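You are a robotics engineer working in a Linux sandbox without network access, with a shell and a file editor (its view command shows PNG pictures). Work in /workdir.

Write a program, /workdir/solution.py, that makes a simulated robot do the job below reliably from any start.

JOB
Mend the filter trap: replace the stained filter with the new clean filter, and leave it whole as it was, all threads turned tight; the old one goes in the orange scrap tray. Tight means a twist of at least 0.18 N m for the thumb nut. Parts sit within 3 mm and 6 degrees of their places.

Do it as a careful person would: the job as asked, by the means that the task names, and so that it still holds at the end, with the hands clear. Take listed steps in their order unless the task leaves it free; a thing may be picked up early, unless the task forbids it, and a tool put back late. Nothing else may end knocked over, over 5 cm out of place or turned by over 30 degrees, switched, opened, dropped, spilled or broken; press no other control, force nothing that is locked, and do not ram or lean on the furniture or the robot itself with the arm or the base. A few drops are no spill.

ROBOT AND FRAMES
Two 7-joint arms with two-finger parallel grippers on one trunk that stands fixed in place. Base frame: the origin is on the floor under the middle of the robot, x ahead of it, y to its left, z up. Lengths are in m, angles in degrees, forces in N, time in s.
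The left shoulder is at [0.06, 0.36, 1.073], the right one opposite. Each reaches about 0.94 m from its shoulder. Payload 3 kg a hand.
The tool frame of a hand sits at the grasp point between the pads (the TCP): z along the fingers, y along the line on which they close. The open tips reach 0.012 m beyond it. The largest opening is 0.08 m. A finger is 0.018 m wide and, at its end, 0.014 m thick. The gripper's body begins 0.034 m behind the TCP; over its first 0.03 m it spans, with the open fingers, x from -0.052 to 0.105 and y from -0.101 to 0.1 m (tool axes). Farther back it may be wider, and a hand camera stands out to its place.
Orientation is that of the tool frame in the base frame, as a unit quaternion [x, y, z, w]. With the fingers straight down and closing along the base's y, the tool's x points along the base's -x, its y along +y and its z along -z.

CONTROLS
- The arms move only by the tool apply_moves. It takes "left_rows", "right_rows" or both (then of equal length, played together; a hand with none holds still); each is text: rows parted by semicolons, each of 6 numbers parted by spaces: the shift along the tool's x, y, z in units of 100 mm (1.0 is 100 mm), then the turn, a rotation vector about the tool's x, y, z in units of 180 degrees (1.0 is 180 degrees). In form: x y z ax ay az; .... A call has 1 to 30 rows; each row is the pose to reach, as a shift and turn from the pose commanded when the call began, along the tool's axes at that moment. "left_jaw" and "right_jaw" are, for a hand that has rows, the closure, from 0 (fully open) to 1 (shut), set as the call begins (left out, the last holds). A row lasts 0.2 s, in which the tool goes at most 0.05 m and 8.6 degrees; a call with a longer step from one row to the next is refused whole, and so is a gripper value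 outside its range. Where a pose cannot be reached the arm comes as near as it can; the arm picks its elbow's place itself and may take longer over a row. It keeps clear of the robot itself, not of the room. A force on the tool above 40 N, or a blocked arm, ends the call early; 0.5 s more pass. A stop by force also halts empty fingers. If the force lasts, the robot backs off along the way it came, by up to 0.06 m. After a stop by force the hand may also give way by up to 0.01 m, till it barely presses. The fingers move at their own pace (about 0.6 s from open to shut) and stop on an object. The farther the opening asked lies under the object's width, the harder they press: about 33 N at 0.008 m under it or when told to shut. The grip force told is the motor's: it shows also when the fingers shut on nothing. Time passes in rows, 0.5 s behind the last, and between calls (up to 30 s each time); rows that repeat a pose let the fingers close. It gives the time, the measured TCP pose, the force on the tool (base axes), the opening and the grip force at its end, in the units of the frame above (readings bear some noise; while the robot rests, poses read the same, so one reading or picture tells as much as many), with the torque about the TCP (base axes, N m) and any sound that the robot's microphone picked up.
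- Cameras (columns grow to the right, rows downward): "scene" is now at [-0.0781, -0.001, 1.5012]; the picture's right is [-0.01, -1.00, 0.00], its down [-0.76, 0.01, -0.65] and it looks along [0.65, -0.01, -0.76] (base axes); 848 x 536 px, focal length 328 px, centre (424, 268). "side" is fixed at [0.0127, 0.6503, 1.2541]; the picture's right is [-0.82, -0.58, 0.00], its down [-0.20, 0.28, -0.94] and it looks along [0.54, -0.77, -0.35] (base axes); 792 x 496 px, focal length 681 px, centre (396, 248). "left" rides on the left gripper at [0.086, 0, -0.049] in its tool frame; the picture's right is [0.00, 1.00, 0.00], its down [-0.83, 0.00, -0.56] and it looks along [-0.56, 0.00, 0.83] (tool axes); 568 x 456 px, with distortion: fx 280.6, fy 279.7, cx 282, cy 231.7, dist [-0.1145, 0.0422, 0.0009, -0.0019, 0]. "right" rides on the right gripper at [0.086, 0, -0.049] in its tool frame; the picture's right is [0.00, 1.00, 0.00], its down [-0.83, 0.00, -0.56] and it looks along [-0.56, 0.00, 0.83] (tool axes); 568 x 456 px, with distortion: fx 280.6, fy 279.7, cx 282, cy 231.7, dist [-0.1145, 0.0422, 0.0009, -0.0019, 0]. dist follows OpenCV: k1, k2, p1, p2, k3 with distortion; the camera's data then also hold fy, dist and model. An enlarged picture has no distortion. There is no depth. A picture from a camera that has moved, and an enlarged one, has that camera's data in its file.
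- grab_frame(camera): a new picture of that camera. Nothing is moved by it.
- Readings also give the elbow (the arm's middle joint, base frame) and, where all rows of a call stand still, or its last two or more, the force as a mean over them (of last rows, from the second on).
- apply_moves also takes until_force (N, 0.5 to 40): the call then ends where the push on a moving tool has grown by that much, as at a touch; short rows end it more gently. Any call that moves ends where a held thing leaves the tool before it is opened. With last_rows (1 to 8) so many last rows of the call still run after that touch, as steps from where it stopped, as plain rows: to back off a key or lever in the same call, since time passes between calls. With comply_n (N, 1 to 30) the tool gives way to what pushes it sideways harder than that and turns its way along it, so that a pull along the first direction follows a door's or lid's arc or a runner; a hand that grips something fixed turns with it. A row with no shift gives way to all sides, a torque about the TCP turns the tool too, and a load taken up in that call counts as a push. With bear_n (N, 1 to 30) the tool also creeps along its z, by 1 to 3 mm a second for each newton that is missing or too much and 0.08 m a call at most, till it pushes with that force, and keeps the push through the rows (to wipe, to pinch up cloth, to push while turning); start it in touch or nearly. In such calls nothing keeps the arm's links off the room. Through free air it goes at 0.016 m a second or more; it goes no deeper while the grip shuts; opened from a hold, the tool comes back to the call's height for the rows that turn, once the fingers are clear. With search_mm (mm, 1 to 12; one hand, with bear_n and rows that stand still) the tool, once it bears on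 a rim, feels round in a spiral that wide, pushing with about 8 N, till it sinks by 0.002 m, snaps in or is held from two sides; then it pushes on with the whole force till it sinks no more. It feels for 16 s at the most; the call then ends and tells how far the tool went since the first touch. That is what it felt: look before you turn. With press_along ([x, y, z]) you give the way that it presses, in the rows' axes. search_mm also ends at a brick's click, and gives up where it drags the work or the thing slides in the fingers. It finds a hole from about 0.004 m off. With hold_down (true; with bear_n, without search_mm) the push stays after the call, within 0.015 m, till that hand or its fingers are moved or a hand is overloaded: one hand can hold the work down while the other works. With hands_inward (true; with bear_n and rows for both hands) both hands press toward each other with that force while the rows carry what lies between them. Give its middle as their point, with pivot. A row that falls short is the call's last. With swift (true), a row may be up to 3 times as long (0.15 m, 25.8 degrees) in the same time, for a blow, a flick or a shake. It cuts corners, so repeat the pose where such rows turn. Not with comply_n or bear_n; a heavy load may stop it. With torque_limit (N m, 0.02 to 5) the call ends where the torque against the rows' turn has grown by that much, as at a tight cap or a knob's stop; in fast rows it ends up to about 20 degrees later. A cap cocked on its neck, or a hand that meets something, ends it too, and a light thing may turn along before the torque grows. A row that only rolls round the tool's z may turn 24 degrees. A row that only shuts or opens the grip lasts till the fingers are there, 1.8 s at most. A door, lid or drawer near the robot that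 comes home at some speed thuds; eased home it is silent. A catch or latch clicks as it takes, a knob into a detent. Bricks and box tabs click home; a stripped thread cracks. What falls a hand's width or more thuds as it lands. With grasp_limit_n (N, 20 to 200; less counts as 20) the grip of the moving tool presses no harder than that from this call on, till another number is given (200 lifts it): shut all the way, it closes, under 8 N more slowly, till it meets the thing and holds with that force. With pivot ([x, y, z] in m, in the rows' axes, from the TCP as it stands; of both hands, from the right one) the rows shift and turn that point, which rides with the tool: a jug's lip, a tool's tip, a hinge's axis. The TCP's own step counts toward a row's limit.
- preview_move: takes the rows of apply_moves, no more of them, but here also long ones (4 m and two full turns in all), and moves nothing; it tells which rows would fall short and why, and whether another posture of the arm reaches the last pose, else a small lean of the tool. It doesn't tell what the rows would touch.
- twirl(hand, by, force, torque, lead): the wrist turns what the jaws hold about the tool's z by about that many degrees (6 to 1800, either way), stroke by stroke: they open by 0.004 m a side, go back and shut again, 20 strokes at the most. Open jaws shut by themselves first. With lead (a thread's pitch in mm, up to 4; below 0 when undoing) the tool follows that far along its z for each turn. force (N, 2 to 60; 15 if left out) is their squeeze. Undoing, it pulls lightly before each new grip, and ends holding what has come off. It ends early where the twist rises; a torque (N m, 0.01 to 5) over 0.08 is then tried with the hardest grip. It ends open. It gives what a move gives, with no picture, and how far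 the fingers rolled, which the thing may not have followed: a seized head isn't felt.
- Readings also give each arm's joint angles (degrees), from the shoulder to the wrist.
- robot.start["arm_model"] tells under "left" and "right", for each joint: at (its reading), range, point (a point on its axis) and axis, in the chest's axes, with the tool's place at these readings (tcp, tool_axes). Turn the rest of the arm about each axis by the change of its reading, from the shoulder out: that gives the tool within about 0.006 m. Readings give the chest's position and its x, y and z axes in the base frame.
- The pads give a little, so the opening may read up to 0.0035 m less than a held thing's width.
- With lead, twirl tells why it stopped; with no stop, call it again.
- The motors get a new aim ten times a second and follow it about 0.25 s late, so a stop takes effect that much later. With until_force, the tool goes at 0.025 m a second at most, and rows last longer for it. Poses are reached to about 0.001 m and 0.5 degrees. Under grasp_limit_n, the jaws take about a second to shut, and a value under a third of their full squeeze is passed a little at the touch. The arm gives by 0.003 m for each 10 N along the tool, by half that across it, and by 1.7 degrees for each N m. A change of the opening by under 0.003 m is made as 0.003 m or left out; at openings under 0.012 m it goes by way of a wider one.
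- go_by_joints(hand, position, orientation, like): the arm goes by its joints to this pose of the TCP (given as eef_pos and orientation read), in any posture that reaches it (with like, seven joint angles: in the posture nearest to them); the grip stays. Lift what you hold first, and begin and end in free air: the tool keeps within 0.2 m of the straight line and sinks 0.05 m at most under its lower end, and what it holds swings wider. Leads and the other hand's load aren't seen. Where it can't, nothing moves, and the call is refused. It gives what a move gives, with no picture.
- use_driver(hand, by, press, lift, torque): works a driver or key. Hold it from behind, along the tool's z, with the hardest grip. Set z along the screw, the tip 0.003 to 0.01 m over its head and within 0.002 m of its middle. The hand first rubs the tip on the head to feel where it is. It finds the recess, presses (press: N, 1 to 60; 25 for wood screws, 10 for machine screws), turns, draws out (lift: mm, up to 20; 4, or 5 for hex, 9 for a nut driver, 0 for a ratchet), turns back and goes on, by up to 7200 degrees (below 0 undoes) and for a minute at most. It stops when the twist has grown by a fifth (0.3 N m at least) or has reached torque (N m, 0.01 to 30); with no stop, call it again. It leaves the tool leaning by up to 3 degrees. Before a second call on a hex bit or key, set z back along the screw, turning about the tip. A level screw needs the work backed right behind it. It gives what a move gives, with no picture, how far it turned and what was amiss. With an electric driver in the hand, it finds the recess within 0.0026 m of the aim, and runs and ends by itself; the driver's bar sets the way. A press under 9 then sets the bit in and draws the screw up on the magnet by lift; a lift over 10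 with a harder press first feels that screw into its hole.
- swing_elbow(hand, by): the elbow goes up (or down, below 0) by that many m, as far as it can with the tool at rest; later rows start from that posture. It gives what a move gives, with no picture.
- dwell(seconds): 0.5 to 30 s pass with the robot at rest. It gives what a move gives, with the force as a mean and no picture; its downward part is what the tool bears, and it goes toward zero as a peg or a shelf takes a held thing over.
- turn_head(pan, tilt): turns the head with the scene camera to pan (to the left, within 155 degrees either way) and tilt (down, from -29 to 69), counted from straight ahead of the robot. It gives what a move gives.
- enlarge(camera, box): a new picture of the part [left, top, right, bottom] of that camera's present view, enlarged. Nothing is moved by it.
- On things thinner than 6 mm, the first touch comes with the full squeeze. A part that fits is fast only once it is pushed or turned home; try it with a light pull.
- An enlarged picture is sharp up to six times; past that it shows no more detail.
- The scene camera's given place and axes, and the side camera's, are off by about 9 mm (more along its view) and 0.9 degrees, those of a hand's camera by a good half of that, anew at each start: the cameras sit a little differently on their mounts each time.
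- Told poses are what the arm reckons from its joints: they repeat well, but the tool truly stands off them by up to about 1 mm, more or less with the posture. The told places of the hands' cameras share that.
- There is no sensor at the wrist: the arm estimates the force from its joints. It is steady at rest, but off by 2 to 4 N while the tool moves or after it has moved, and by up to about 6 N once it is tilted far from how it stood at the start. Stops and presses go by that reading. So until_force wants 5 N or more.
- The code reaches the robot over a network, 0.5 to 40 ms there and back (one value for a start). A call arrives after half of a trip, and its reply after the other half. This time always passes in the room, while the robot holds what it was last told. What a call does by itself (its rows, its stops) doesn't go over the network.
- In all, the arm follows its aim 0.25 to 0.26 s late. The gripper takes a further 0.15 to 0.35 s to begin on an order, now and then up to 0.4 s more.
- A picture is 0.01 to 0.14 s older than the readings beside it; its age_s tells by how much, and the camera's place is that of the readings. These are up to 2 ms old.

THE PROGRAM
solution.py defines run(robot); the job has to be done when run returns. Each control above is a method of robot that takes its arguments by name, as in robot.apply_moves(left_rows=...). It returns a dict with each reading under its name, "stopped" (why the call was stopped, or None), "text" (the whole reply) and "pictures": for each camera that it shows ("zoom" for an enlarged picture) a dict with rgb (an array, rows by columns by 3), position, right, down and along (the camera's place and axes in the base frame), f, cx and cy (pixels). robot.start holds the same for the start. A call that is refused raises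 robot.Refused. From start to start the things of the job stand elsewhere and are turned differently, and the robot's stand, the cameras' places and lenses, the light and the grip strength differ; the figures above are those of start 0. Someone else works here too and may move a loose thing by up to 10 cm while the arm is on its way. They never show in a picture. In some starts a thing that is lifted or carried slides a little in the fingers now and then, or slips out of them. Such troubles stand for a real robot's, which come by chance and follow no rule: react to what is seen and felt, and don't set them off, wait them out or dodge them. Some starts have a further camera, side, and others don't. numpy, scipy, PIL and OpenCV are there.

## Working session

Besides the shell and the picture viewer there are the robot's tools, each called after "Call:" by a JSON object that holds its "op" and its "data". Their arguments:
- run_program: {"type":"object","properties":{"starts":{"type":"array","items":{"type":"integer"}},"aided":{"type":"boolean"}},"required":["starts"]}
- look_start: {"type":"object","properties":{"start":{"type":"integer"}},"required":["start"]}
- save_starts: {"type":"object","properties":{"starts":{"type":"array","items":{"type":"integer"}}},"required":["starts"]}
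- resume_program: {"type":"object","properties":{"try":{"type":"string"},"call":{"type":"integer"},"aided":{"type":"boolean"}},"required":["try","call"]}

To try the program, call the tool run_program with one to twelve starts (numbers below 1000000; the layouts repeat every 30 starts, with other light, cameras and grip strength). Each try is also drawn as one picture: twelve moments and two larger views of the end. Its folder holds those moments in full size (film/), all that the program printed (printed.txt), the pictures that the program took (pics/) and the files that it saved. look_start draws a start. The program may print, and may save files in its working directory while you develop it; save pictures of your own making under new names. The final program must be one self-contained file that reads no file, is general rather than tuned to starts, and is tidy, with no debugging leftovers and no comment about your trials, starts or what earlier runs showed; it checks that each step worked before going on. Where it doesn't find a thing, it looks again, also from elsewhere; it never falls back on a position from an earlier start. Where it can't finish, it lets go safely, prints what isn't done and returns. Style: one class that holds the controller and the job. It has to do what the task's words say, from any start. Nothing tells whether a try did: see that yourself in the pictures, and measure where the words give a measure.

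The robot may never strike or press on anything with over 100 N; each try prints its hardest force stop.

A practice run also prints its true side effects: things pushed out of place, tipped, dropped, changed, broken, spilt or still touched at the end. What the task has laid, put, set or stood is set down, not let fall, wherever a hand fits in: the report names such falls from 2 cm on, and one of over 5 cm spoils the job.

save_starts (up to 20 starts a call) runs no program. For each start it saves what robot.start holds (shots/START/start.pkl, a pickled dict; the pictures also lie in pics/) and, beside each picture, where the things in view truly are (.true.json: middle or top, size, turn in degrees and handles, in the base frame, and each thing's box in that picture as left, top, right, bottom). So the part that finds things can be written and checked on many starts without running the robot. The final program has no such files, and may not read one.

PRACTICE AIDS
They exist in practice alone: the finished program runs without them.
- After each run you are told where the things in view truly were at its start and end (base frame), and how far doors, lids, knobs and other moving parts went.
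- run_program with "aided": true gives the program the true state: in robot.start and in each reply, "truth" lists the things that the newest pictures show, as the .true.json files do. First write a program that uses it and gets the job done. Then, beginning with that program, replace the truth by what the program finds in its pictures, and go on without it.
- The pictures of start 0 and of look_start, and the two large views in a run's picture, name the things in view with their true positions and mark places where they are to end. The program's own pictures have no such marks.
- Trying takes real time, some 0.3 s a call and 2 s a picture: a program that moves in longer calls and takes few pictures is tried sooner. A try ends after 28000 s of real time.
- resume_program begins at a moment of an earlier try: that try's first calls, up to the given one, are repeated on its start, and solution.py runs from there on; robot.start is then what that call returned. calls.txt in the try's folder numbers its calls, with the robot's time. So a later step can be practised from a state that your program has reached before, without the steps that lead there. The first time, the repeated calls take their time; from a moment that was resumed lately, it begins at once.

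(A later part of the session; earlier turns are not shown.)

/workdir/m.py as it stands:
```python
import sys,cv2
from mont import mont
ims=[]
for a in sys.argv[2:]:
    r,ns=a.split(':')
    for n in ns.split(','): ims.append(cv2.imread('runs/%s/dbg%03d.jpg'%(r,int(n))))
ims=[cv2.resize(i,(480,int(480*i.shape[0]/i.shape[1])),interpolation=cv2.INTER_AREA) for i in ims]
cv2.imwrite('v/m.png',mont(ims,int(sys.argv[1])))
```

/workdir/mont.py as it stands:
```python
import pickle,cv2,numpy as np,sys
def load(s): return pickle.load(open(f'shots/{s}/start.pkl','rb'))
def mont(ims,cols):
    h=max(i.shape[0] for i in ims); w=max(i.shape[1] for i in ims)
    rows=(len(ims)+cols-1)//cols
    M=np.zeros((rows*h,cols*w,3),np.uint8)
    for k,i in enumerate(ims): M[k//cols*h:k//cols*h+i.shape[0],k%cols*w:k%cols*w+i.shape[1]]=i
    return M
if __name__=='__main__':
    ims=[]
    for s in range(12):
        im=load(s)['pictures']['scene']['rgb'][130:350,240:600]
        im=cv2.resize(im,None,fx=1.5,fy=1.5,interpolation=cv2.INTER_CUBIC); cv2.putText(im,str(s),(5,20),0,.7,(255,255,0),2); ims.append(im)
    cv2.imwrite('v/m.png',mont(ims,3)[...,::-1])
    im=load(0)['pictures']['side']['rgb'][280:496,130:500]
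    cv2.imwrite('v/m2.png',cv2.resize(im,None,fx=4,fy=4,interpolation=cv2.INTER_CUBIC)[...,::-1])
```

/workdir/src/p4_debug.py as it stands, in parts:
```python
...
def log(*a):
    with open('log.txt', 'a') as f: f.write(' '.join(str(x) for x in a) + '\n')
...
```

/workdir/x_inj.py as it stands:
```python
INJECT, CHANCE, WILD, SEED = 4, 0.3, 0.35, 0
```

Call:
{"op": "run_program", "data": {"starts": [36,61,62,63,64,65,66,67,68,69,70,71], "aided": true}}

```text
start 36: the program ran to its end; ended at 791 s after 484 calls; force stops 0; side effects: none; picture: runs/017_start36/film.png
truly, at the start (base frame, m): clean filter middle [0.686, -0.043, 0.769], turned 107.0 degrees; red collar middle [0.57, 0.1, 0.803], turned -90.0 degrees; trap lid middle [0.57, 0.1, 0.825], turned -90.0 degrees; thumb nut middle [0.57, 0.15, 0.826], turned -90.0 degrees; thumb nut middle [0.57, 0.05, 0.826], turned -90.0 degrees; orange scrap tray top [0.527, -0.053, 0.764], turned 81.0 degrees; scrap tray middle [0.527, -0.053, 0.774], turned 81.0 degrees; sponge middle [0.83, -0.09, 0.776]; bench scale tare button middle [0.674, 0.315, 0.779], slid to -0.0 (shut 0.0, open 0.002); cleaning spray trigger middle [0.99, -0.129, 0.94], turned to -0.0 degrees (shut 0.0, open 20.0); batch card middle [0.71, 0.17, 0.761], turned -86.0 degrees; ink pad middle [0.835, 0.05, 0.768], turned -90.0 degrees; cleaning spray middle [0.98, -0.1, 0.872], turned 110.0 degrees; bench scale middle [0.76, 0.37, 0.769], turned -90.0 degrees; rubber stamp middle [0.83, 0.17, 0.799], turned -90.0 degrees
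truly, at the end (base frame, m): clean filter middle [0.57, 0.1, 0.799], turned 127.0 degrees; red collar middle [0.571, 0.1, 0.803], turned -80.0 degrees; trap lid middle [0.57, 0.1, 0.825], turned -90.0 degrees; thumb nut middle [0.57, 0.15, 0.826], turned -54.0 degrees; thumb nut middle [0.57, 0.05, 0.826], turned 145.0 degrees; stained filter middle [0.527, -0.053, 0.773], turned -30.0 degrees; orange scrap tray top [0.527, -0.053, 0.764], turned 81.0 degrees
truly, parts that move: bench scale tare button slides from 0 (shut) to 2 (open) mm: -0 at the start, -0 to -0 on the way, -0 at the end; cleaning spray trigger turns from 0 (shut) to 20 (open) degrees: -0 at the start, -0 to -0 on the way, -0 at the end
(injected drop of the second nut)
Trouble: the second nut has left the fingers.
Trouble: the second nut has left the fingers.
(injected drop of the second nut)
Trouble: the second nut has left the fingers.
(injected drop of the second nut)
Trouble: the second nut has left the fingers.
(injected drop of the second nut)
Trouble: the second nut has left the fingers.
The trap is mended.
sim 791 s, real 746 s, calls 484

start 61: the program ran to its end; ended at 350 s after 209 calls; force stops 0; side effects: none; picture: runs/017_start61/film.png
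truly, at the start (base frame, m): clean filter middle [0.728, -0.1, 0.769], turned 69.0 degrees; red collar middle [0.72, 0.05, 0.803], turned -90.0 degrees; trap lid middle [0.72, 0.05, 0.825], turned -90.0 degrees; thumb nut middle [0.72, 0.1, 0.826], turned -90.0 degrees; thumb nut middle [0.72, 0.0, 0.826], turned -90.0 degrees; orange scrap tray top [0.61, -0.084, 0.764], turned 160.0 degrees; bench scale tare button middle [0.824, 0.265, 0.779], slid to -0.0 (shut 0.0, open 0.002); scrap tray middle [0.61, -0.084, 0.774], turned 160.0 degrees; bench scale middle [0.91, 0.32, 0.769], turned -90.0 degrees; batch card middle [0.86, 0.12, 0.761], turned -86.0 degrees; vaporiser core middle [0.857, 0.513, 0.772], turned -86.0 degrees; vaporiser core middle [0.875, 0.559, 0.772], turned 78.0 degrees
truly, at the end (base frame, m): clean filter middle [0.728, -0.1, 0.769], turned 69.0 degrees; red collar middle [0.72, 0.05, 0.803], turned -90.0 degrees; trap lid middle [0.595, 0.151, 0.777], turned -60.0 degrees; thumb nut middle [0.608, 0.116, 0.768], turned 180.0 degrees; thumb nut middle [0.611, 0.039, 0.768], turned 67.0 degrees; stained filter middle [0.72, 0.05, 0.799], turned -90.0 degrees; orange scrap tray top [0.61, -0.084, 0.764], turned 160.0 degrees
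truly, parts that move: bench scale tare button slides from 0 (shut) to 2 (open) mm: -0 at the start, -0 to -0 on the way, -0 at the end; cleaning spray trigger turns from 0 (shut) to 20 (open) degrees: -0 at the start, -0 to -0 on the way, -0 at the end
(injected drop of the lid)
Trouble: the lid has left the fingers.
Stopped: the lid could not be picked up.
Not done: take off the lid; take off the collar; scrap the stained filter; put in the clean filter; put in the collar; put in the lid; tighten the first nut; tighten the second nut.
sim 350 s, real 330 s, calls 209

start 62: the program ran to its end; ended at 336 s after 205 calls; force stops 0; side effects: stained filter was dropped, not set down; picture: runs/017_start62/film.png
truly, at the start (base frame, m): clean filter middle [0.788, 0.063, 0.769], turned -132.0 degrees; red collar middle [0.67, 0.2, 0.803], turned -90.0 degrees; trap lid middle [0.67, 0.2, 0.825], turned -90.0 degrees; thumb nut middle [0.67, 0.25, 0.826], turned -90.0 degrees; thumb nut middle [0.67, 0.15, 0.826], turned -90.0 degrees; orange scrap tray top [0.656, 0.002, 0.764], turned 108.0 degrees; scrap tray middle [0.656, 0.002, 0.774], turned 108.0 degrees
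truly, at the end (base frame, m): clean filter middle [0.788, 0.063, 0.769], turned -132.0 degrees; red collar middle [0.56, 0.499, 0.767], turned -31.0 degrees; trap lid middle [0.54, 0.349, 0.775], turned -90.0 degrees; thumb nut middle [0.56, 0.159, 0.768], turned -157.0 degrees; thumb nut middle [0.57, 0.239, 0.768], turned -157.0 degrees; stained filter middle [0.624, 0.16, 0.774], turned 177.0 degrees; orange scrap tray top [0.656, 0.002, 0.764], turned 108.0 degrees
truly, parts that move: bench scale tare button slides from 0 (shut) to 2 (open) mm: -0 at the start, -0 to -0 on the way, -0 at the end
(injected drop of the stained filter)
Trouble: the stained filter has left the fingers.
Stopped: the stained filter is out of reach.
Not done: scrap the stained filter; put in the clean filter; put in the collar; put in the lid; tighten the first nut; tighten the second nut.
sim 336 s, real 336 s, calls 205

start 63: the program ran to its end; ended at 374 s after 213 calls; force stops 0; side effects: none; picture: runs/017_start63/film.png
truly, at the start (base frame, m): clean filter middle [0.594, -0.137, 0.769], turned 111.0 degrees; red collar middle [0.72, 0.05, 0.803], turned -90.0 degrees; trap lid middle [0.72, 0.05, 0.825], turned -90.0 degrees; thumb nut middle [0.72, 0.1, 0.826], turned -90.0 degrees; thumb nut middle [0.72, 0.0, 0.826], turned -90.0 degrees; orange scrap tray top [0.754, -0.125, 0.764], turned -132.0 degrees; scrap tray middle [0.754, -0.125, 0.774], turned -132.0 degrees; bench scale tare button middle [0.824, 0.265, 0.779], slid to -0.0 (shut 0.0, open 0.002)
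truly, at the end (base frame, m): clean filter middle [0.594, -0.137, 0.769], turned 111.0 degrees; red collar middle [0.72, 0.05, 0.803], turned -90.0 degrees; trap lid middle [0.72, 0.05, 0.825], turned -90.0 degrees; thumb nut middle [0.646, 0.123, 0.768], turned -32.0 degrees; thumb nut middle [0.61, 0.02, 0.768], turned 97.0 degrees; orange scrap tray top [0.754, -0.125, 0.764], turned -132.0 degrees
truly, parts that move: bench scale tare button slides from 0 (shut) to 2 (open) mm: -0 at the start, -0 to -0 on the way, -0 at the end; cleaning spray trigger turns from 0 (shut) to 20 (open) degrees: -0 at the start, -0 to -0 on the way, -0 at the end
(injected drop of the second nut)
Trouble: the second nut has left the fingers.
(injected drop of the second nut)
Trouble: the second nut has left the fingers.
Stopped: the second nut could not be picked up.
Not done: take off the second nut; take off the lid; take off the collar; scrap the stained filter; put in the clean filter; put in the collar; put in the lid; tighten the first nut; tighten the second nut.
sim 374 s, real 347 s, calls 213

start 64: the program ran to its end; ended at 742 s after 463 calls; force stops 0; side effects: none; picture: runs/017_start64/film.png
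truly, at the start (base frame, m): clean filter middle [0.468, 0.072, 0.769], turned 150.0 degrees; red collar middle [0.57, 0.1, 0.803], turned -90.0 degrees; trap lid middle [0.57, 0.1, 0.825], turned -90.0 degrees; thumb nut middle [0.57, 0.15, 0.826], turned -90.0 degrees; thumb nut middle [0.57, 0.05, 0.826], turned -90.0 degrees; orange scrap tray top [0.578, -0.022, 0.767], turned -110.0 degrees; bench scale tare button middle [0.674, 0.315, 0.779], slid to -0.0 (shut 0.0, open 0.002); scrap tray middle [0.578, -0.023, 0.777], turned -110.0 degrees; batch card middle [0.71, 0.17, 0.761], turned -86.0 degrees; sponge middle [0.83, -0.09, 0.776]
truly, at the end (base frame, m): clean filter middle [0.571, 0.1, 0.799], turned 149.0 degrees; red collar middle [0.571, 0.099, 0.803], turned -3.0 degrees; trap lid middle [0.571, 0.101, 0.825], turned -90.0 degrees; thumb nut middle [0.57, 0.15, 0.826], turned -164.0 degrees; thumb nut middle [0.57, 0.05, 0.826], turned 135.0 degrees; stained filter middle [0.578, -0.026, 0.776], turned -128.0 degrees; orange scrap tray top [0.578, -0.022, 0.767], turned -110.0 degrees
truly, parts that move: bench scale tare button slides from 0 (shut) to 2 (open) mm: -0 at the start, -0 to -0 on the way, -0 at the end; cleaning spray trigger turns from 0 (shut) to 20 (open) degrees: -0 at the start, -0 to -0 on the way, -0 at the end
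(injected drop of the stained filter)
Trouble: the stained filter has left the fingers.
(injected drop of the collar)
Trouble: the collar has left the fingers.
(injected drop of the lid)
Trouble: the lid has left the fingers.
(injected drop of the lid)
Trouble: the lid has left the fingers.
Trouble: the second nut has left the fingers.
The trap is mended.
sim 742 s, real 710 s, calls 463

start 65: the program ran to its end; ended at 787 s after 458 calls; force stops 0; side effects: none; picture: runs/017_start65/film.png
truly, at the start (base frame, m): clean filter middle [0.603, 0.073, 0.769], turned 12.0 degrees; red collar middle [0.72, 0.05, 0.803], turned -90.0 degrees; trap lid middle [0.72, 0.05, 0.825], turned -90.0 degrees; thumb nut middle [0.72, 0.1, 0.826], turned -90.0 degrees; thumb nut middle [0.72, 0.0, 0.826], turned -90.0 degrees; orange scrap tray top [0.757, -0.138, 0.764], turned 138.0 degrees; bench scale tare button middle [0.824, 0.265, 0.779], slid to -0.0 (shut 0.0, open 0.002); scrap tray middle [0.757, -0.138, 0.774], turned 138.0 degrees; batch card middle [0.86, 0.12, 0.761], turned -86.0 degrees; bench scale middle [0.91, 0.32, 0.769], turned -90.0 degrees
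truly, at the end (base frame, m): clean filter middle [0.72, 0.05, 0.799], turned 25.0 degrees; red collar middle [0.721, 0.05, 0.803], turned -63.0 degrees; trap lid middle [0.721, 0.05, 0.825], turned -90.0 degrees; thumb nut middle [0.72, 0.1, 0.826], turned -120.0 degrees; thumb nut middle [0.72, 0.0, 0.826], turned -113.0 degrees; stained filter middle [0.757, -0.14, 0.773], turned -120.0 degrees; orange scrap tray top [0.757, -0.138, 0.764], turned 138.0 degrees
truly, parts that move: bench scale tare button slides from 0 (shut) to 2 (open) mm: -0 at the start, -0 to -0 on the way, -0 at the end; cleaning spray trigger turns from 0 (shut) to 20 (open) degrees: -0 at the start, -0 to -0 on the way, -0 at the end
(injected drop of the clean filter)
Trouble: the clean filter has left the fingers.
(injected drop of the clean filter)
Trouble: the clean filter has left the fingers.
(injected drop of the collar)
Trouble: the collar has left the fingers.
(injected drop of the collar)
Trouble: the collar has left the fingers.
The trap is mended.
sim 786 s, real 800 s, calls 458

start 66: the program ran to its end; ended at 704 s after 419 calls; force stops 0; side effects: none; picture: runs/017_start66/film.png
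truly, at the start (base frame, m): clean filter middle [0.686, -0.043, 0.769], turned 107.0 degrees; red collar middle [0.57, 0.1, 0.803], turned -90.0 degrees; trap lid middle [0.57, 0.1, 0.825], turned -90.0 degrees; thumb nut middle [0.57, 0.15, 0.826], turned -90.0 degrees; thumb nut middle [0.57, 0.05, 0.826], turned -90.0 degrees; orange scrap tray top [0.527, -0.053, 0.764], turned 81.0 degrees; scrap tray middle [0.527, -0.053, 0.774], turned 81.0 degrees; bench scale tare button middle [0.674, 0.315, 0.779], slid to -0.0 (shut 0.0, open 0.002); bench scale middle [0.76, 0.37, 0.769], turned -90.0 degrees; sponge middle [0.83, -0.09, 0.776]; batch card middle [0.71, 0.17, 0.761], turned -86.0 degrees; ink pad middle [0.835, 0.05, 0.768], turned -90.0 degrees; vaporiser core middle [0.708, 0.563, 0.772], turned -86.0 degrees; cleaning spray trigger middle [0.99, -0.129, 0.94], turned to -0.0 degrees (shut 0.0, open 20.0); rubber stamp middle [0.83, 0.17, 0.799], turned -90.0 degrees; vaporiser core middle [0.725, 0.609, 0.772], turned 78.0 degrees
truly, at the end (base frame, m): clean filter middle [0.57, 0.1, 0.799], turned 137.0 degrees; red collar middle [0.57, 0.1, 0.803], turned -100.0 degrees; trap lid middle [0.57, 0.099, 0.825], turned -90.0 degrees; thumb nut middle [0.57, 0.15, 0.826], turned -92.0 degrees; thumb nut middle [0.57, 0.05, 0.826], turned 149.0 degrees; stained filter middle [0.533, -0.035, 0.773], turned -36.0 degrees; orange scrap tray top [0.527, -0.053, 0.764], turned 81.0 degrees
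truly, parts that move: bench scale tare button slides from 0 (shut) to 2 (open) mm: -0 at the start, -0 to -0 on the way, -0 at the end; cleaning spray trigger turns from 0 (shut) to 20 (open) degrees: -0 at the start, -0 to -0 on the way, -0 at the end
(injected drop of the second nut)
Trouble: the second nut has left the fingers.
(injected drop of the lid)
Trouble: the lid has left the fingers.
(injected drop of the stained filter)
Trouble: the stained filter has left the fingers.
The trap is mended.
sim 704 s, real 715 s, calls 419

start 67: the program ran to its end; ended at 341 s after 208 calls; force stops 0; side effects: stained filter was dropped, not set down; picture: runs/017_start67/film.png
truly, at the start (base frame, m): clean filter middle [0.639, 0.089, 0.769], turned 12.0 degrees; red collar middle [0.72, 0.2, 0.803], turned -90.0 degrees; trap lid middle [0.72, 0.2, 0.825], turned -90.0 degrees; thumb nut middle [0.72, 0.25, 0.826], turned -90.0 degrees; thumb nut middle [0.72, 0.15, 0.826], turned -90.0 degrees; orange scrap tray top [0.792, 0.086, 0.767], turned -86.0 degrees; scrap tray middle [0.792, 0.086, 0.777], turned -86.0 degrees; sponge middle [0.98, 0.01, 0.776]; bench scale tare button middle [0.824, 0.415, 0.779], slid to -0.0 (shut 0.0, open 0.002)
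truly, at the end (base frame, m): clean filter middle [0.639, 0.089, 0.769], turned 12.0 degrees; red collar middle [0.67, -0.009, 0.767], turned -89.0 degrees; trap lid middle [0.589, 0.37, 0.775], turned -90.0 degrees; thumb nut middle [0.629, 0.271, 0.768], turned 164.0 degrees; thumb nut middle [0.61, 0.2, 0.768], turned -158.0 degrees; stained filter middle [0.88, 0.181, 0.782], turned 171.0 degrees; orange scrap tray top [0.792, 0.086, 0.767], turned -86.0 degrees
truly, parts that move: bench scale tare button slides from 0 (shut) to 2 (open) mm: -0 at the start, -0 to -0 on the way, -0 at the end
(injected drop of the stained filter)
Trouble: the stained filter has left the fingers.
Stopped: the stained filter is out of reach.
Not done: scrap the stained filter; put in the clean filter; put in the collar; put in the lid; tighten the first nut; tighten the second nut.
sim 341 s, real 330 s, calls 208

start 68: the program ran to its end; ended at 840 s after 510 calls; force stops 0; side effects: none; picture: runs/017_start68/film.png
truly, at the start (base frame, m): clean filter middle [0.506, -0.099, 0.769], turned 62.0 degrees; red collar middle [0.62, 0.15, 0.803], turned -90.0 degrees; trap lid middle [0.62, 0.15, 0.825], turned -90.0 degrees; thumb nut middle [0.62, 0.2, 0.826], turned -90.0 degrees; thumb nut middle [0.62, 0.1, 0.826], turned -90.0 degrees; orange scrap tray top [0.606, -0.04, 0.764], turned -83.0 degrees; scrap tray middle [0.606, -0.04, 0.774], turned -83.0 degrees; bench scale tare button middle [0.724, 0.365, 0.779], slid to -0.0 (shut 0.0, open 0.002); batch card middle [0.76, 0.22, 0.761], turned -86.0 degrees; bench scale middle [0.81, 0.42, 0.769], turned -90.0 degrees; rubber stamp middle [0.88, 0.22, 0.799], turned -90.0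 degrees
truly, at the end (base frame, m): clean filter middle [0.62, 0.15, 0.799], turned 77.0 degrees; red collar middle [0.62, 0.15, 0.803], turned 130.0 degrees; trap lid middle [0.621, 0.15, 0.825], turned -90.0 degrees; thumb nut middle [0.62, 0.2, 0.826], turned -121.0 degrees; thumb nut middle [0.62, 0.1, 0.826], turned 135.0 degrees; stained filter middle [0.609, -0.039, 0.773], turned 93.0 degrees; orange scrap tray top [0.606, -0.04, 0.764], turned -83.0 degrees
truly, parts that move: bench scale tare button slides from 0 (shut) to 2 (open) mm: -0 at the start, -0 to -0 on the way, -0 at the end; cleaning spray trigger turns from 0 (shut) to 20 (open) degrees: -0 at the start, -0 to -0 on the way, -0 at the end
(injected drop of the first nut)
Trouble: the first nut has left the fingers.
(injected drop of the stained filter)
Trouble: the stained filter has left the fingers.
(injected drop of the collar)
Trouble: the collar has left the fingers.
(injected drop of the collar)
Trouble: the collar has left the fingers.
Trouble: the lid has left the fingers.
The trap is mended.
sim 840 s, real 817 s, calls 510

start 69: the program ran to its end; ended at 735 s after 445 calls; force stops 0; side effects: none; picture: runs/017_start69/film.png
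truly, at the start (base frame, m): clean filter middle [0.57, 0.14, 0.769], turned -169.0 degrees; red collar middle [0.67, 0.1, 0.803], turned -90.0 degrees; trap lid middle [0.67, 0.1, 0.825], turned -90.0 degrees; thumb nut middle [0.67, 0.15, 0.826], turned -90.0 degrees; thumb nut middle [0.67, 0.05, 0.826], turned -90.0 degrees; orange scrap tray top [0.656, -0.068, 0.764], turned 132.0 degrees; scrap tray middle [0.656, -0.068, 0.774], turned 132.0 degrees
truly, at the end (base frame, m): clean filter middle [0.67, 0.1, 0.799], turned 171.0 degrees; red collar middle [0.669, 0.1, 0.803], turned -96.0 degrees; trap lid middle [0.671, 0.1, 0.825], turned -90.0 degrees; thumb nut middle [0.67, 0.15, 0.826], turned -64.0 degrees; thumb nut middle [0.67, 0.05, 0.826], turned 141.0 degrees; stained filter middle [0.656, -0.068, 0.773], turned -60.0 degrees; orange scrap tray top [0.656, -0.068, 0.764], turned 132.0 degrees
truly, parts that move: bench scale tare button slides from 0 (shut) to 2 (open) mm: -0 at the start, -0 to -0 on the way, -0 at the end; cleaning spray trigger turns from 0 (shut) to 20 (open) degrees: -0 at the start, -0 to -0 on the way, -0 at the end
(injected drop of the second nut)
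Trouble: the second nut has left the fingers.
(injected drop of the lid)
Trouble: the lid has left the fingers.
(injected drop of the collar)
Trouble: the collar has left the fingers.
The trap is mended.
sim 736 s, real 702 s, calls 445

start 70: the program ran to its end; ended at 467 s after 273 calls; force stops 0; side effects: stained filter on the floor; stained filter was dropped, not set down; picture: runs/017_start70/film.png
truly, at the start (base frame, m): clean filter middle [0.479, 0.016, 0.769], turned 32.0 degrees; red collar middle [0.57, 0.05, 0.803], turned -90.0 degrees; trap lid middle [0.57, 0.05, 0.825], turned -90.0 degrees; thumb nut middle [0.57, 0.1, 0.826], turned -90.0 degrees; thumb nut middle [0.57, 0.0, 0.826], turned -90.0 degrees; orange scrap tray top [0.511, -0.158, 0.764], turned -178.0 degrees; bench scale tare button middle [0.674, 0.265, 0.779], slid to -0.0 (shut 0.0, open 0.002); bench scale middle [0.76, 0.32, 0.769], turned -90.0 degrees; vaporiser core middle [0.708, 0.513, 0.772], turned -86.0 degrees; scrap tray middle [0.511, -0.158, 0.774], turned -178.0 degrees; batch card middle [0.71, 0.12, 0.761], turned -86.0 degrees; vaporiser core middle [0.725, 0.559, 0.772], turned 78.0 degrees; cleaning spray trigger middle [0.99, -0.179, 0.94], turned to -0.0 degrees (shut 0.0, open 20.0); sponge middle [0.83, -0.14, 0.776]; rubber stamp middle [0.83, 0.12, 0.799], turned -90.0 degrees; core tray middle [0.785, 0.585, 0.781], turned -90.0 degrees
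truly, at the end (base frame, m): clean filter middle [0.479, 0.016, 0.769], turned 32.0 degrees; red collar middle [0.541, 0.389, 0.767], turned -60.0 degrees; trap lid middle [0.45, 0.289, 0.775], turned -120.0 degrees; thumb nut middle [0.441, 0.179, 0.768], turned 83.0 degrees; thumb nut middle [0.47, 0.109, 0.768], turned 83.0 degrees; orange scrap tray top [0.511, -0.158, 0.764], turned -178.0 degrees
truly, parts that move: bench scale tare button slides from 0 (shut) to 2 (open) mm: -0 at the start, -0 to -0 on the way, -0 at the end; cleaning spray trigger turns from 0 (shut) to 20 (open) degrees: -0 at the start, -0 to -0 on the way, -0 at the end
(injected drop of the stained filter)
Trouble: the stained filter has left the fingers.
Stopped: the stained filter could not be picked up.
Not done: scrap the stained filter; put in the clean filter; put in the collar; put in the lid; tighten the first nut; tighten the second nut.
sim 467 s, real 436 s, calls 273

start 71: the program ran to its end; ended at 496 s after 303 calls; force stops 1, the hardest at 40 N; side effects: none; picture: runs/017_start71/film.png
truly, at the start (base frame, m): clean filter middle [0.68, -0.106, 0.769], turned 153.0 degrees; red collar middle [0.62, 0.05, 0.803], turned -90.0 degrees; trap lid middle [0.62, 0.05, 0.825], turned -90.0 degrees; thumb nut middle [0.62, 0.1, 0.826], turned -90.0 degrees; thumb nut middle [0.62, 0.0, 0.826], turned -90.0 degrees; orange scrap tray top [0.537, -0.166, 0.764], turned 6.0 degrees; scrap tray middle [0.537, -0.166, 0.774], turned 6.0 degrees; bench scale tare button middle [0.724, 0.265, 0.779], slid to -0.0 (shut 0.0, open 0.002); batch card middle [0.76, 0.12, 0.761], turned -86.0 degrees
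truly, at the end (base frame, m): clean filter middle [0.68, -0.106, 0.769], turned 153.0 degrees; red collar middle [0.51, 0.349, 0.767], turned -60.0 degrees; trap lid middle [0.49, 0.209, 0.775], turned -90.0 degrees; thumb nut middle [0.51, 0.02, 0.768], turned 164.0 degrees; thumb nut middle [0.52, 0.099, 0.768], turned 83.0 degrees; stained filter middle [0.59, -0.053, 0.782], turned 50.0 degrees; orange scrap tray top [0.537, -0.166, 0.764], turned 6.0 degrees
truly, parts that move: bench scale tare button slides from 0 (shut) to 2 (open) mm: -0 at the start, -0 to -0 on the way, -0 at the end; cleaning spray trigger turns from 0 (shut) to 20 (open) degrees: -0 at the start, -0 to -0 on the way, -0 at the end
(injected drop of the second nut)
Trouble: the second nut has left the fingers.
(injected drop of the stained filter)
Trouble: the stained filter has left the fingers.
Stopped: the stained filter could not be picked up.
Not done: scrap the stained filter; put in the clean filter; put in the collar; put in the lid; tighten the first nut; tighten the second nut.
sim 496 s, real 469 s, calls 303
```

```bash
cd /workdir; for s in 61 62 63 67 70 71; do echo "=== $s"; n=$(grep -n INJECT runs/017_start$s/log.txt | tail -1 | cut -d: -f1); tail -n +$n runs/017_start$s/log.txt | grep -E "INJECT|SEE|TAKE|feel|shut|HUNT|GRIP" | sed -E "s/\['stops so far[^]]*\]//; s/stopped in row ([0-9]+) \((left|right) hand\): (.{32}).*/STOP\1 \3/; s/  +/ /g" | head -13 | cut -c1-170; done
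```

```text
=== 61
INJECT lid at [-55.3 75.3 99.9]
 #158 t267.7 shut l 1 {'grasp_limit_n': 200, 'left_jaw': 1.0} [630.5 172.9 882.5] yaw-0 F [0.6, -0.5, 0.8] Tz -0.18 op 0.0 25.3 
 #159 t269.0 shut l 4 {} [630.5 172.9 882.4] yaw-0 F [0.7, -0.5, 0.7] Tz -0.19 op 0.0 25.6 
HUNT lid
 SEE hunt lid at [625.4 147.9 791. ] slant 50.9 yaw 104.0 ERR [14.4 6.9 13. ] tilt 129 yaw -71.0 score 0.76 4.8s
 SEE inspect lid at [626. 148.3 791.4] slant 51.5 yaw 104.0 ERR [15. 7.3 13.4] tilt 129 yaw -71.0 score 0.72 0.9s
 TAKE lid yaw -166 lean -4 held 47 effort 1.95
 #168 t286.5 feel l 17 {'until_force': 9} [631.4 151.3 797.9] yaw-166 F [1.7, 2.0, 5.3] Tz 0.2 op 0.0344 0.1 
 #169 t287.6 shut l 1 {'grasp_limit_n': 200, 'left_jaw': 1.0} [630. 149.9 796.1] yaw-166 F [0.5, 0.6, 2.5] Tz 0.12 op 0.0 24.8 
 #170 t289.0 shut l 4 {} [630. 149.9 796.1] yaw-166 F [0.8, 0.4, 2.5] Tz 0.12 op 0.0 24.4 
 SEE inspect lid at [623.3 149.1 791.2] slant 50.8 yaw 112.7 ERR [16.3 4.1 14.2] tilt 129 yaw -70.0 score 0.73 2.5s
 SEE inspect lid at [623. 149.3 791.4] slant 48.8 yaw 112.9 ERR [16. 4.3 14.4] tilt 129 yaw -70.0 score 0.73 1.0s
 TAKE lid yaw -157 lean -4 held 45 effort 1.82
=== 62
INJECT stained filter at [-12.1 -77.8 111.3]
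 #196 t323.9 shut l 1 {'grasp_limit_n': 20, 'left_jaw': 1.0} [664.4 118.5 889.4] yaw-28 F [0.8, 1.5, -1.5] Tz 0.03 op 0.0 15.4 
 #197 t325.2 shut l 4 {} [664.4 118.5 889.4] yaw-28 F [0.8, 1.5, -1.5] Tz 0.03 op 0.0 15.0 
HUNT stained filter
 SEE hunt stained filter at [624.2 161. 774. ] slant 14.5 yaw 122.7 ERR [ 0.2 1. -0. ] tilt 166 yaw 177.0 score 0.55 3.2s
 SEE hunt stained filter at [613.5 161.8 802.7] slant 15.5 yaw -61.7 ERR [-10.5 1.8 28.7] tilt 166 yaw 177.0 score 0.47 3.5s
 SEE hunt stained filter at [976.1 282.5 778.8] slant 87.4 yaw 97.6 score 0.73 2.7s
=== 63
INJECT second nut at [-75.1 69.1 102.6]
 #160 t282.9 shut l 1 {'grasp_limit_n': 200, 'left_jaw': 1.0} [640.4 100.7 883.1] yaw-96 F [0.9, 2.2, -0.2] Tz 0.23 op 0.0 26.1 
 #161 t284.2 shut l 4 {} [640.4 100.7 883. ] yaw-96 F [0.9, 2.2, -0.3] Tz 0.23 op 0.0 26.2 
HUNT second nut
 SEE hunt second nut at [808.1 157.9 781.3] slant 141.9 yaw -173.0 ERR [162.1 34.9 13.3] tilt 0 yaw -32.0 score 0.78 1.8s
 SEE inspect second nut at [824.9 152.8 791.3] slant 92.8 yaw 113.0 ERR [178.9 29.8 23.3] tilt 0 yaw -32.0 score 0.67 2.2s
 SEE inspect second nut at [828. 158.4 768.5] slant 116.8 yaw 112.9 ERR [182. 35.4 0.5] tilt 0 yaw -32.0 score 0.78 1.9s
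 SEE inspect second nut at [828. 159.3 768.5] slant 116.7 yaw 113.0 ERR [182. 36.3 0.5] tilt 0 yaw -32.0 score 0.76 1.0s
 TAKE second nut yaw -176 lean 2 held 119 effort 3.80
 #176 t310.4 feel l 30 {'until_force': 9} [830.7 159.1 782.5] yaw-176 F [-1.8, -1.9, -1.1] Tz 0.1 op 0.0376 0.0 
 #177 t311.6 feel l 3 {'until_force': 9} [830.7 159.1 775.3] yaw-176 F [-2.2, -2.2, 2.3] Tz 0.02 op 0.0376 0.1 
 #178 t312.7 shut l 1 {'grasp_limit_n': 200, 'left_jaw': 1.0} [831. 158.3 775.3] yaw-176 F [-1.5, -3.1, 2.7] Tz -0.04 op 0.0 23.4 
 #179 t314.0 shut l 4 {} [831. 158.3 775.3] yaw-176 F [-1.6, -3.0, 2.7] Tz -0.04 op 0.0 23.3 
=== 67
INJECT stained filter at [ 14.8 -16.7 112.9]
 #196 t324.6 shut l 1 {'grasp_limit_n': 20, 'left_jaw': 1.0} [737.3 172.8 889.8] yaw-77 F [2.7, 0.7, 2.1] Tz 0.32 op 0.0 15.8 
 #197 t326.0 shut l 4 {} [737.3 172.8 889.8] yaw-77 F [2.6, 0.7, 2.1] Tz 0.31 op 0.0 16.2 
HUNT stained filter
 SEE hunt stained filter at [980.8 258.7 766.9] slant 4.5 yaw 0.1 score 0.33 2.6s
 SEE hunt stained filter at [621.9 278.2 777.7] slant 91.4 yaw 41.4 score 0.22 2.5s
 SEE hunt stained filter at [885.3 179.4 776.7] slant 87.9 yaw -104.0 ERR [ 5.3 -1.6 -5.3] tilt 91 yaw 171.0 score 0.64 2.8s
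 SEE hunt stained filter at [961.2 267.3 793.5] slant 44.1 yaw 0.0 score 0.83 1.0s
=== 70
INJECT stained filter at [-6.9 -9.2 92.1]
 #208 t353.0 shut r 1 {'grasp_limit_n': 20, 'right_jaw': 1.0} [569.9 49.2 869. ] yaw50 F [1.0, 0.1, -1.0] Tz -0.04 op 0.0 4.4 ['heard: thud']
 #209 t354.4 shut r 4 {} [569.9 49.2 869. ] yaw50 F [1.1, -0.1, -1.3] Tz -0.05 op 0.0 4.8 
HUNT stained filter
 SEE hunt stained filter at [845.2 120.8 751.6] slant 23.3 yaw -56.8 score 0.36 2.7s
 SEE hunt stained filter at [828. 118.3 777.6] slant 48.4 yaw -0.1 score 0.68 1.0s
 SEE inspect stained filter at [837.7 127.5 782.6] slant 110.2 yaw 89.4 score 0.74 1.5s
 SEE inspect stained filter at [842.1 127.1 793.3] slant 113.2 yaw 89.5 score 0.74 0.8s
 TAKE stained filter yaw -180 lean 10 held 123 effort 2.82
 #225 t382.9 feel l 27 {'until_force': 9} [841.6 126.6 805.3] yaw-180 F [0.1, 0.6, 2.1] Tz 0.28 op 0.0563 0.0 STOP27 the force on the tool changed by
 #226 t384.4 feel l 5 {'until_force': 9} [841.9 126.3 805.4] yaw-180 F [-0.5, 0.7, 1.3] Tz 0.27 op 0.0563 0.1 STOP4 the force on the tool changed by
 SEE inspect stained filter at [845.8 126. 801.9] slant 112.4 yaw 89.5 score 0.81 0.8s
 TAKE stained filter yaw -180 lean 10 held 122 effort 7.38
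=== 71
INJECT stained filter at [-24.1 -65.6 74.8]
 #223 t370.7 shut r 1 {'grasp_limit_n': 20, 'right_jaw': 1.0} [576.7 -68. 827.3] yaw58 F [0.7, 1.6, 1.1] Tz -0.08 op 0.0 14.0 
 #224 t372.0 shut r 4 {} [576.7 -68.1 827.3] yaw58 F [0.7, 1.5, 1.2] Tz -0.09 op 0.0 13.7 
HUNT stained filter
 SEE hunt stained filter at [593.5 -52.8 777.1] slant 74.4 yaw -57.3 ERR [ 3.5 0.2 -4.9] tilt 91 yaw 50.0 score 0.30 2.6s
 SEE hunt stained filter at [ 490.2 -143.2 779.2] slant 91.2 yaw -179.9 score 0.14 3.1s
 SEE hunt stained filter at [1003.4 193. 768.2] slant 84.1 yaw 118.1 score 0.27 2.9s
 SEE hunt stained filter at [589.9 -52.3 783.3] slant 91.1 yaw -43.7 ERR [-0.1 0.7 1.3] tilt 91 yaw 50.0 score 0.86 0.8s
 SEE inspect stained filter at [589.8 -52.4 783.3] slant 91.8 yaw 98.9 ERR [-0.2 0.6 1.3] tilt 91 yaw 50.0 score 0.48 1.6s
 TAKE stained filter yaw -43 lean -14 held 78 effort 6.90
 #239 t397.5 feel r 25 {'until_force': 9} [589. -51.2 792.5] yaw-43 F [0.4, 0.2, 0.9] Tz 0.0 op 0.0561 0.1 STOP25 the force on the tool changed by
 #240 t398.6 feel r 4 {'until_force': 9} [588.5 -50.7 792.2] yaw-43 F [1.4, 0.2, 0.7] Tz -0.15 op 0.0561 0.1 STOP3 the force on the tool changed by
 SEE inspect stained filter at [589.7 -52.5 783.3] slant 91.9 yaw 98.2 ERR [-0.3 0.5 1.3] tilt 91 yaw 50.0 score 0.47 1.8s
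```

```bash
cd /workdir && cat > looks.sh <<'EOF'
#!/bin/bash
# looks.sh run_start pattern_from -> look numbers with their SEE/CAND lines after last match
f=runs/$1/log.txt; n=$(grep -n "${2:-INJECT}" $f | tail -1 | cut -d: -f1)
tail -n +$n $f | awk '/^  look/{k=$2} /SEE|CANDID/{print k": "$0}' | sed -E 's/  +/ /g' | head -${3:-8} | cut -c1-${4:-260}
EOF
chmod +x looks.sh; for s in 61 62 63 67 70 71; do echo "== $s"; ./looks.sh 017_start$s INJECT 8 230; done
```

```text
== 61
30: CANDIDATES lid ['at [618.8 141.2 777. ] slant 75.1 yaw 108.9 ERR [ 7.8 0.2 -1. ] tilt 129 yaw -71.0', 'at [907.1 21.5 790.5] slant 15.9 yaw -56.1 ERR [ 296.1 -119.5 12.5] tilt 129 yaw -71.0', 'at [1051.6 484.8 823. ] slant 61.
31: SEE hunt lid at [625.4 147.9 791. ] slant 50.9 yaw 104.0 ERR [14.4 6.9 13. ] tilt 129 yaw -71.0 score 0.76 4.8s
32: SEE inspect lid at [626. 148.3 791.4] slant 51.5 yaw 104.0 ERR [15. 7.3 13.4] tilt 129 yaw -71.0 score 0.72 0.9s
33: SEE inspect lid at [623.3 149.1 791.2] slant 50.8 yaw 112.7 ERR [16.3 4.1 14.2] tilt 129 yaw -70.0 score 0.73 2.5s
34: SEE inspect lid at [623. 149.3 791.4] slant 48.8 yaw 112.9 ERR [16. 4.3 14.4] tilt 129 yaw -70.0 score 0.73 1.0s
35: SEE inspect lid at [615.4 156.1 792. ] slant 41.3 yaw 106.3 ERR [13.4 7.1 14. ] tilt 130 yaw -69.0 score 0.61 3.0s
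36: SEE inspect lid at [617. 157. 790.9] slant 51.0 yaw 105.7 ERR [15. 8. 12.9] tilt 130 yaw -69.0 score 0.75 0.7s
37: SEE inspect lid at [617.1 156.8 791.1] slant 51.2 yaw 105.7 ERR [15.1 7.8 13.1] tilt 130 yaw -69.0 score 0.77 1.1s
== 62
40: CANDIDATES stained filter ['at [625.1 160.2 771.2] slant 16.8 yaw 121.8 ERR [ 1.1 0.2 -2.8] tilt 166 yaw 177.0', 'at [609.6 163.5 802. ] slant 11.4 yaw -60.2 ERR [-14.4 3.5 28. ] tilt 166 yaw 177.0', 'at [955.6 278.6 782.3] sl
41: SEE hunt stained filter at [624.2 161. 774. ] slant 14.5 yaw 122.7 ERR [ 0.2 1. -0. ] tilt 166 yaw 177.0 score 0.55 3.2s
42: SEE hunt stained filter at [613.5 161.8 802.7] slant 15.5 yaw -61.7 ERR [-10.5 1.8 28.7] tilt 166 yaw 177.0 score 0.47 3.5s
43: SEE hunt stained filter at [976.1 282.5 778.8] slant 87.4 yaw 97.6 score 0.73 2.7s
== 63
29: CANDIDATES second nut ['at [813.3 164.3 775.4] slant 141.6 yaw -173.4 ERR [167.3 41.3 7.4] tilt 0 yaw -32.0', 'at [ 948.4 -128.5 770.1] slant 156.6 yaw 156.1 ERR [ 338.4 -148.5 2.1] tilt 0 yaw 97.0', 'at [644.5 123.3 770.6] sl
30: SEE hunt second nut at [808.1 157.9 781.3] slant 141.9 yaw -173.0 ERR [162.1 34.9 13.3] tilt 0 yaw -32.0 score 0.78 1.8s
31: SEE inspect second nut at [824.9 152.8 791.3] slant 92.8 yaw 113.0 ERR [178.9 29.8 23.3] tilt 0 yaw -32.0 score 0.67 2.2s
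32: SEE inspect second nut at [828. 158.4 768.5] slant 116.8 yaw 112.9 ERR [182. 35.4 0.5] tilt 0 yaw -32.0 score 0.78 1.9s
33: SEE inspect second nut at [828. 159.3 768.5] slant 116.7 yaw 113.0 ERR [182. 36.3 0.5] tilt 0 yaw -32.0 score 0.76 1.0s
34: SEE inspect second nut at [829.4 157. 769.3] slant 116.6 yaw 110.9 ERR [183.4 34. 1.3] tilt 0 yaw -32.0 score 0.75 0.8s
35: SEE inspect second nut at [830.6 142.8 770.8] slant 118.6 yaw 104.9 ERR [184.6 19.8 2.8] tilt 0 yaw -32.0 score 0.71 0.8s
36: SEE inspect second nut at [830.4 147.6 770.3] slant 118.9 yaw 104.9 ERR [184.4 24.6 2.3] tilt 0 yaw -32.0 score 0.70 1.1s
== 67
40: CANDIDATES stained filter ['at [982.3 253.9 766.2] slant 4.8 yaw 0.0 ERR [102.3 72.9 -15.8] tilt 91 yaw 171.0', 'at [622.7 274.4 779.9] slant 93.5 yaw 62.1 ERR [-257.3 93.4 -2.1] tilt 91 yaw 171.0', 'at [876.9 187.8 785.1] sla
41: SEE hunt stained filter at [980.8 258.7 766.9] slant 4.5 yaw 0.1 score 0.33 2.6s
42: SEE hunt stained filter at [621.9 278.2 777.7] slant 91.4 yaw 41.4 score 0.22 2.5s
43: SEE hunt stained filter at [885.3 179.4 776.7] slant 87.9 yaw -104.0 ERR [ 5.3 -1.6 -5.3] tilt 91 yaw 171.0 score 0.64 2.8s
44: CANDIDATES stained filter ['at [962. 266.3 792.3] slant 44.3 yaw -0.1 ERR [82. 85.3 10.3] tilt 91 yaw 171.0', 'at [879. 182.3 786.2] slant 46.7 yaw -122.0 ERR [-1. 1.3 4.2] tilt 91 yaw 171.0', 'at [ 489.7 -396. 782.3] slant 91
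45: SEE hunt stained filter at [961.2 267.3 793.5] slant 44.1 yaw 0.0 score 0.83 1.0s
== 70
40: CANDIDATES stained filter ['at [826.2 107. 772.4] slant 16.1 yaw -59.5'] 0.5s
41: SEE hunt stained filter at [845.2 120.8 751.6] slant 23.3 yaw -56.8 score 0.36 2.7s
42: CANDIDATES stained filter ['at [825.5 114.4 781.3] slant 48.4 yaw -0.1'] 0.3s
43: SEE hunt stained filter at [828. 118.3 777.6] slant 48.4 yaw -0.1 score 0.68 1.0s
44: SEE inspect stained filter at [837.7 127.5 782.6] slant 110.2 yaw 89.4 score 0.74 1.5s
45: SEE inspect stained filter at [842.1 127.1 793.3] slant 113.2 yaw 89.5 score 0.74 0.8s
46: SEE inspect stained filter at [845.8 126. 801.9] slant 112.4 yaw 89.5 score 0.81 0.8s
47: SEE inspect stained filter at [848.8 127.6 812.7] slant 114.3 yaw 96.7 score 0.81 0.7s
== 71
44: CANDIDATES stained filter ['at [589.3 -52.8 784.2] slant 69.2 yaw -59.6 ERR [-0.7 0.2 2.2] tilt 91 yaw 50.0', 'at [ 488. -142.1 782.9] slant 90.3 yaw -173.7 ERR [-102. -89.1 0.9] tilt 91 yaw 50.0', 'at [963.7 171.5 783.9] slan
45: SEE hunt stained filter at [593.5 -52.8 777.1] slant 74.4 yaw -57.3 ERR [ 3.5 0.2 -4.9] tilt 91 yaw 50.0 score 0.30 2.6s
46: SEE hunt stained filter at [ 490.2 -143.2 779.2] slant 91.2 yaw -179.9 score 0.14 3.1s
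47: SEE hunt stained filter at [1003.4 193. 768.2] slant 84.1 yaw 118.1 score 0.27 2.9s
48: CANDIDATES stained filter ['at [590.2 -52. 782.3] slant 91.0 yaw -44.1 ERR [0.2 1. 0.3] tilt 91 yaw 50.0', 'at [ 584. -189.4 781.9] slant 90.4 yaw -0.4 ERR [ -6. -136.4 -0.1] tilt 91 yaw 50.0'] 0.3s
49: SEE hunt stained filter at [589.9 -52.3 783.3] slant 91.1 yaw -43.7 ERR [-0.1 0.7 1.3] tilt 91 yaw 50.0 score 0.86 0.8s
50: SEE inspect stained filter at [589.8 -52.4 783.3] slant 91.8 yaw 98.9 ERR [-0.2 0.6 1.3] tilt 91 yaw 50.0 score 0.48 1.6s
51: SEE inspect stained filter at [589.7 -52.5 783.3] slant 91.9 yaw 98.2 ERR [-0.3 0.5 1.3] tilt 91 yaw 50.0 score 0.47 1.8s
```

```bash
cd /workdir && python m.py 4 017_start61:31,32 017_start62:41,43 017_start63:29,30,32 017_start67:43,45 017_start70:44 017_start71:45,50
```

```text
(no output)
```

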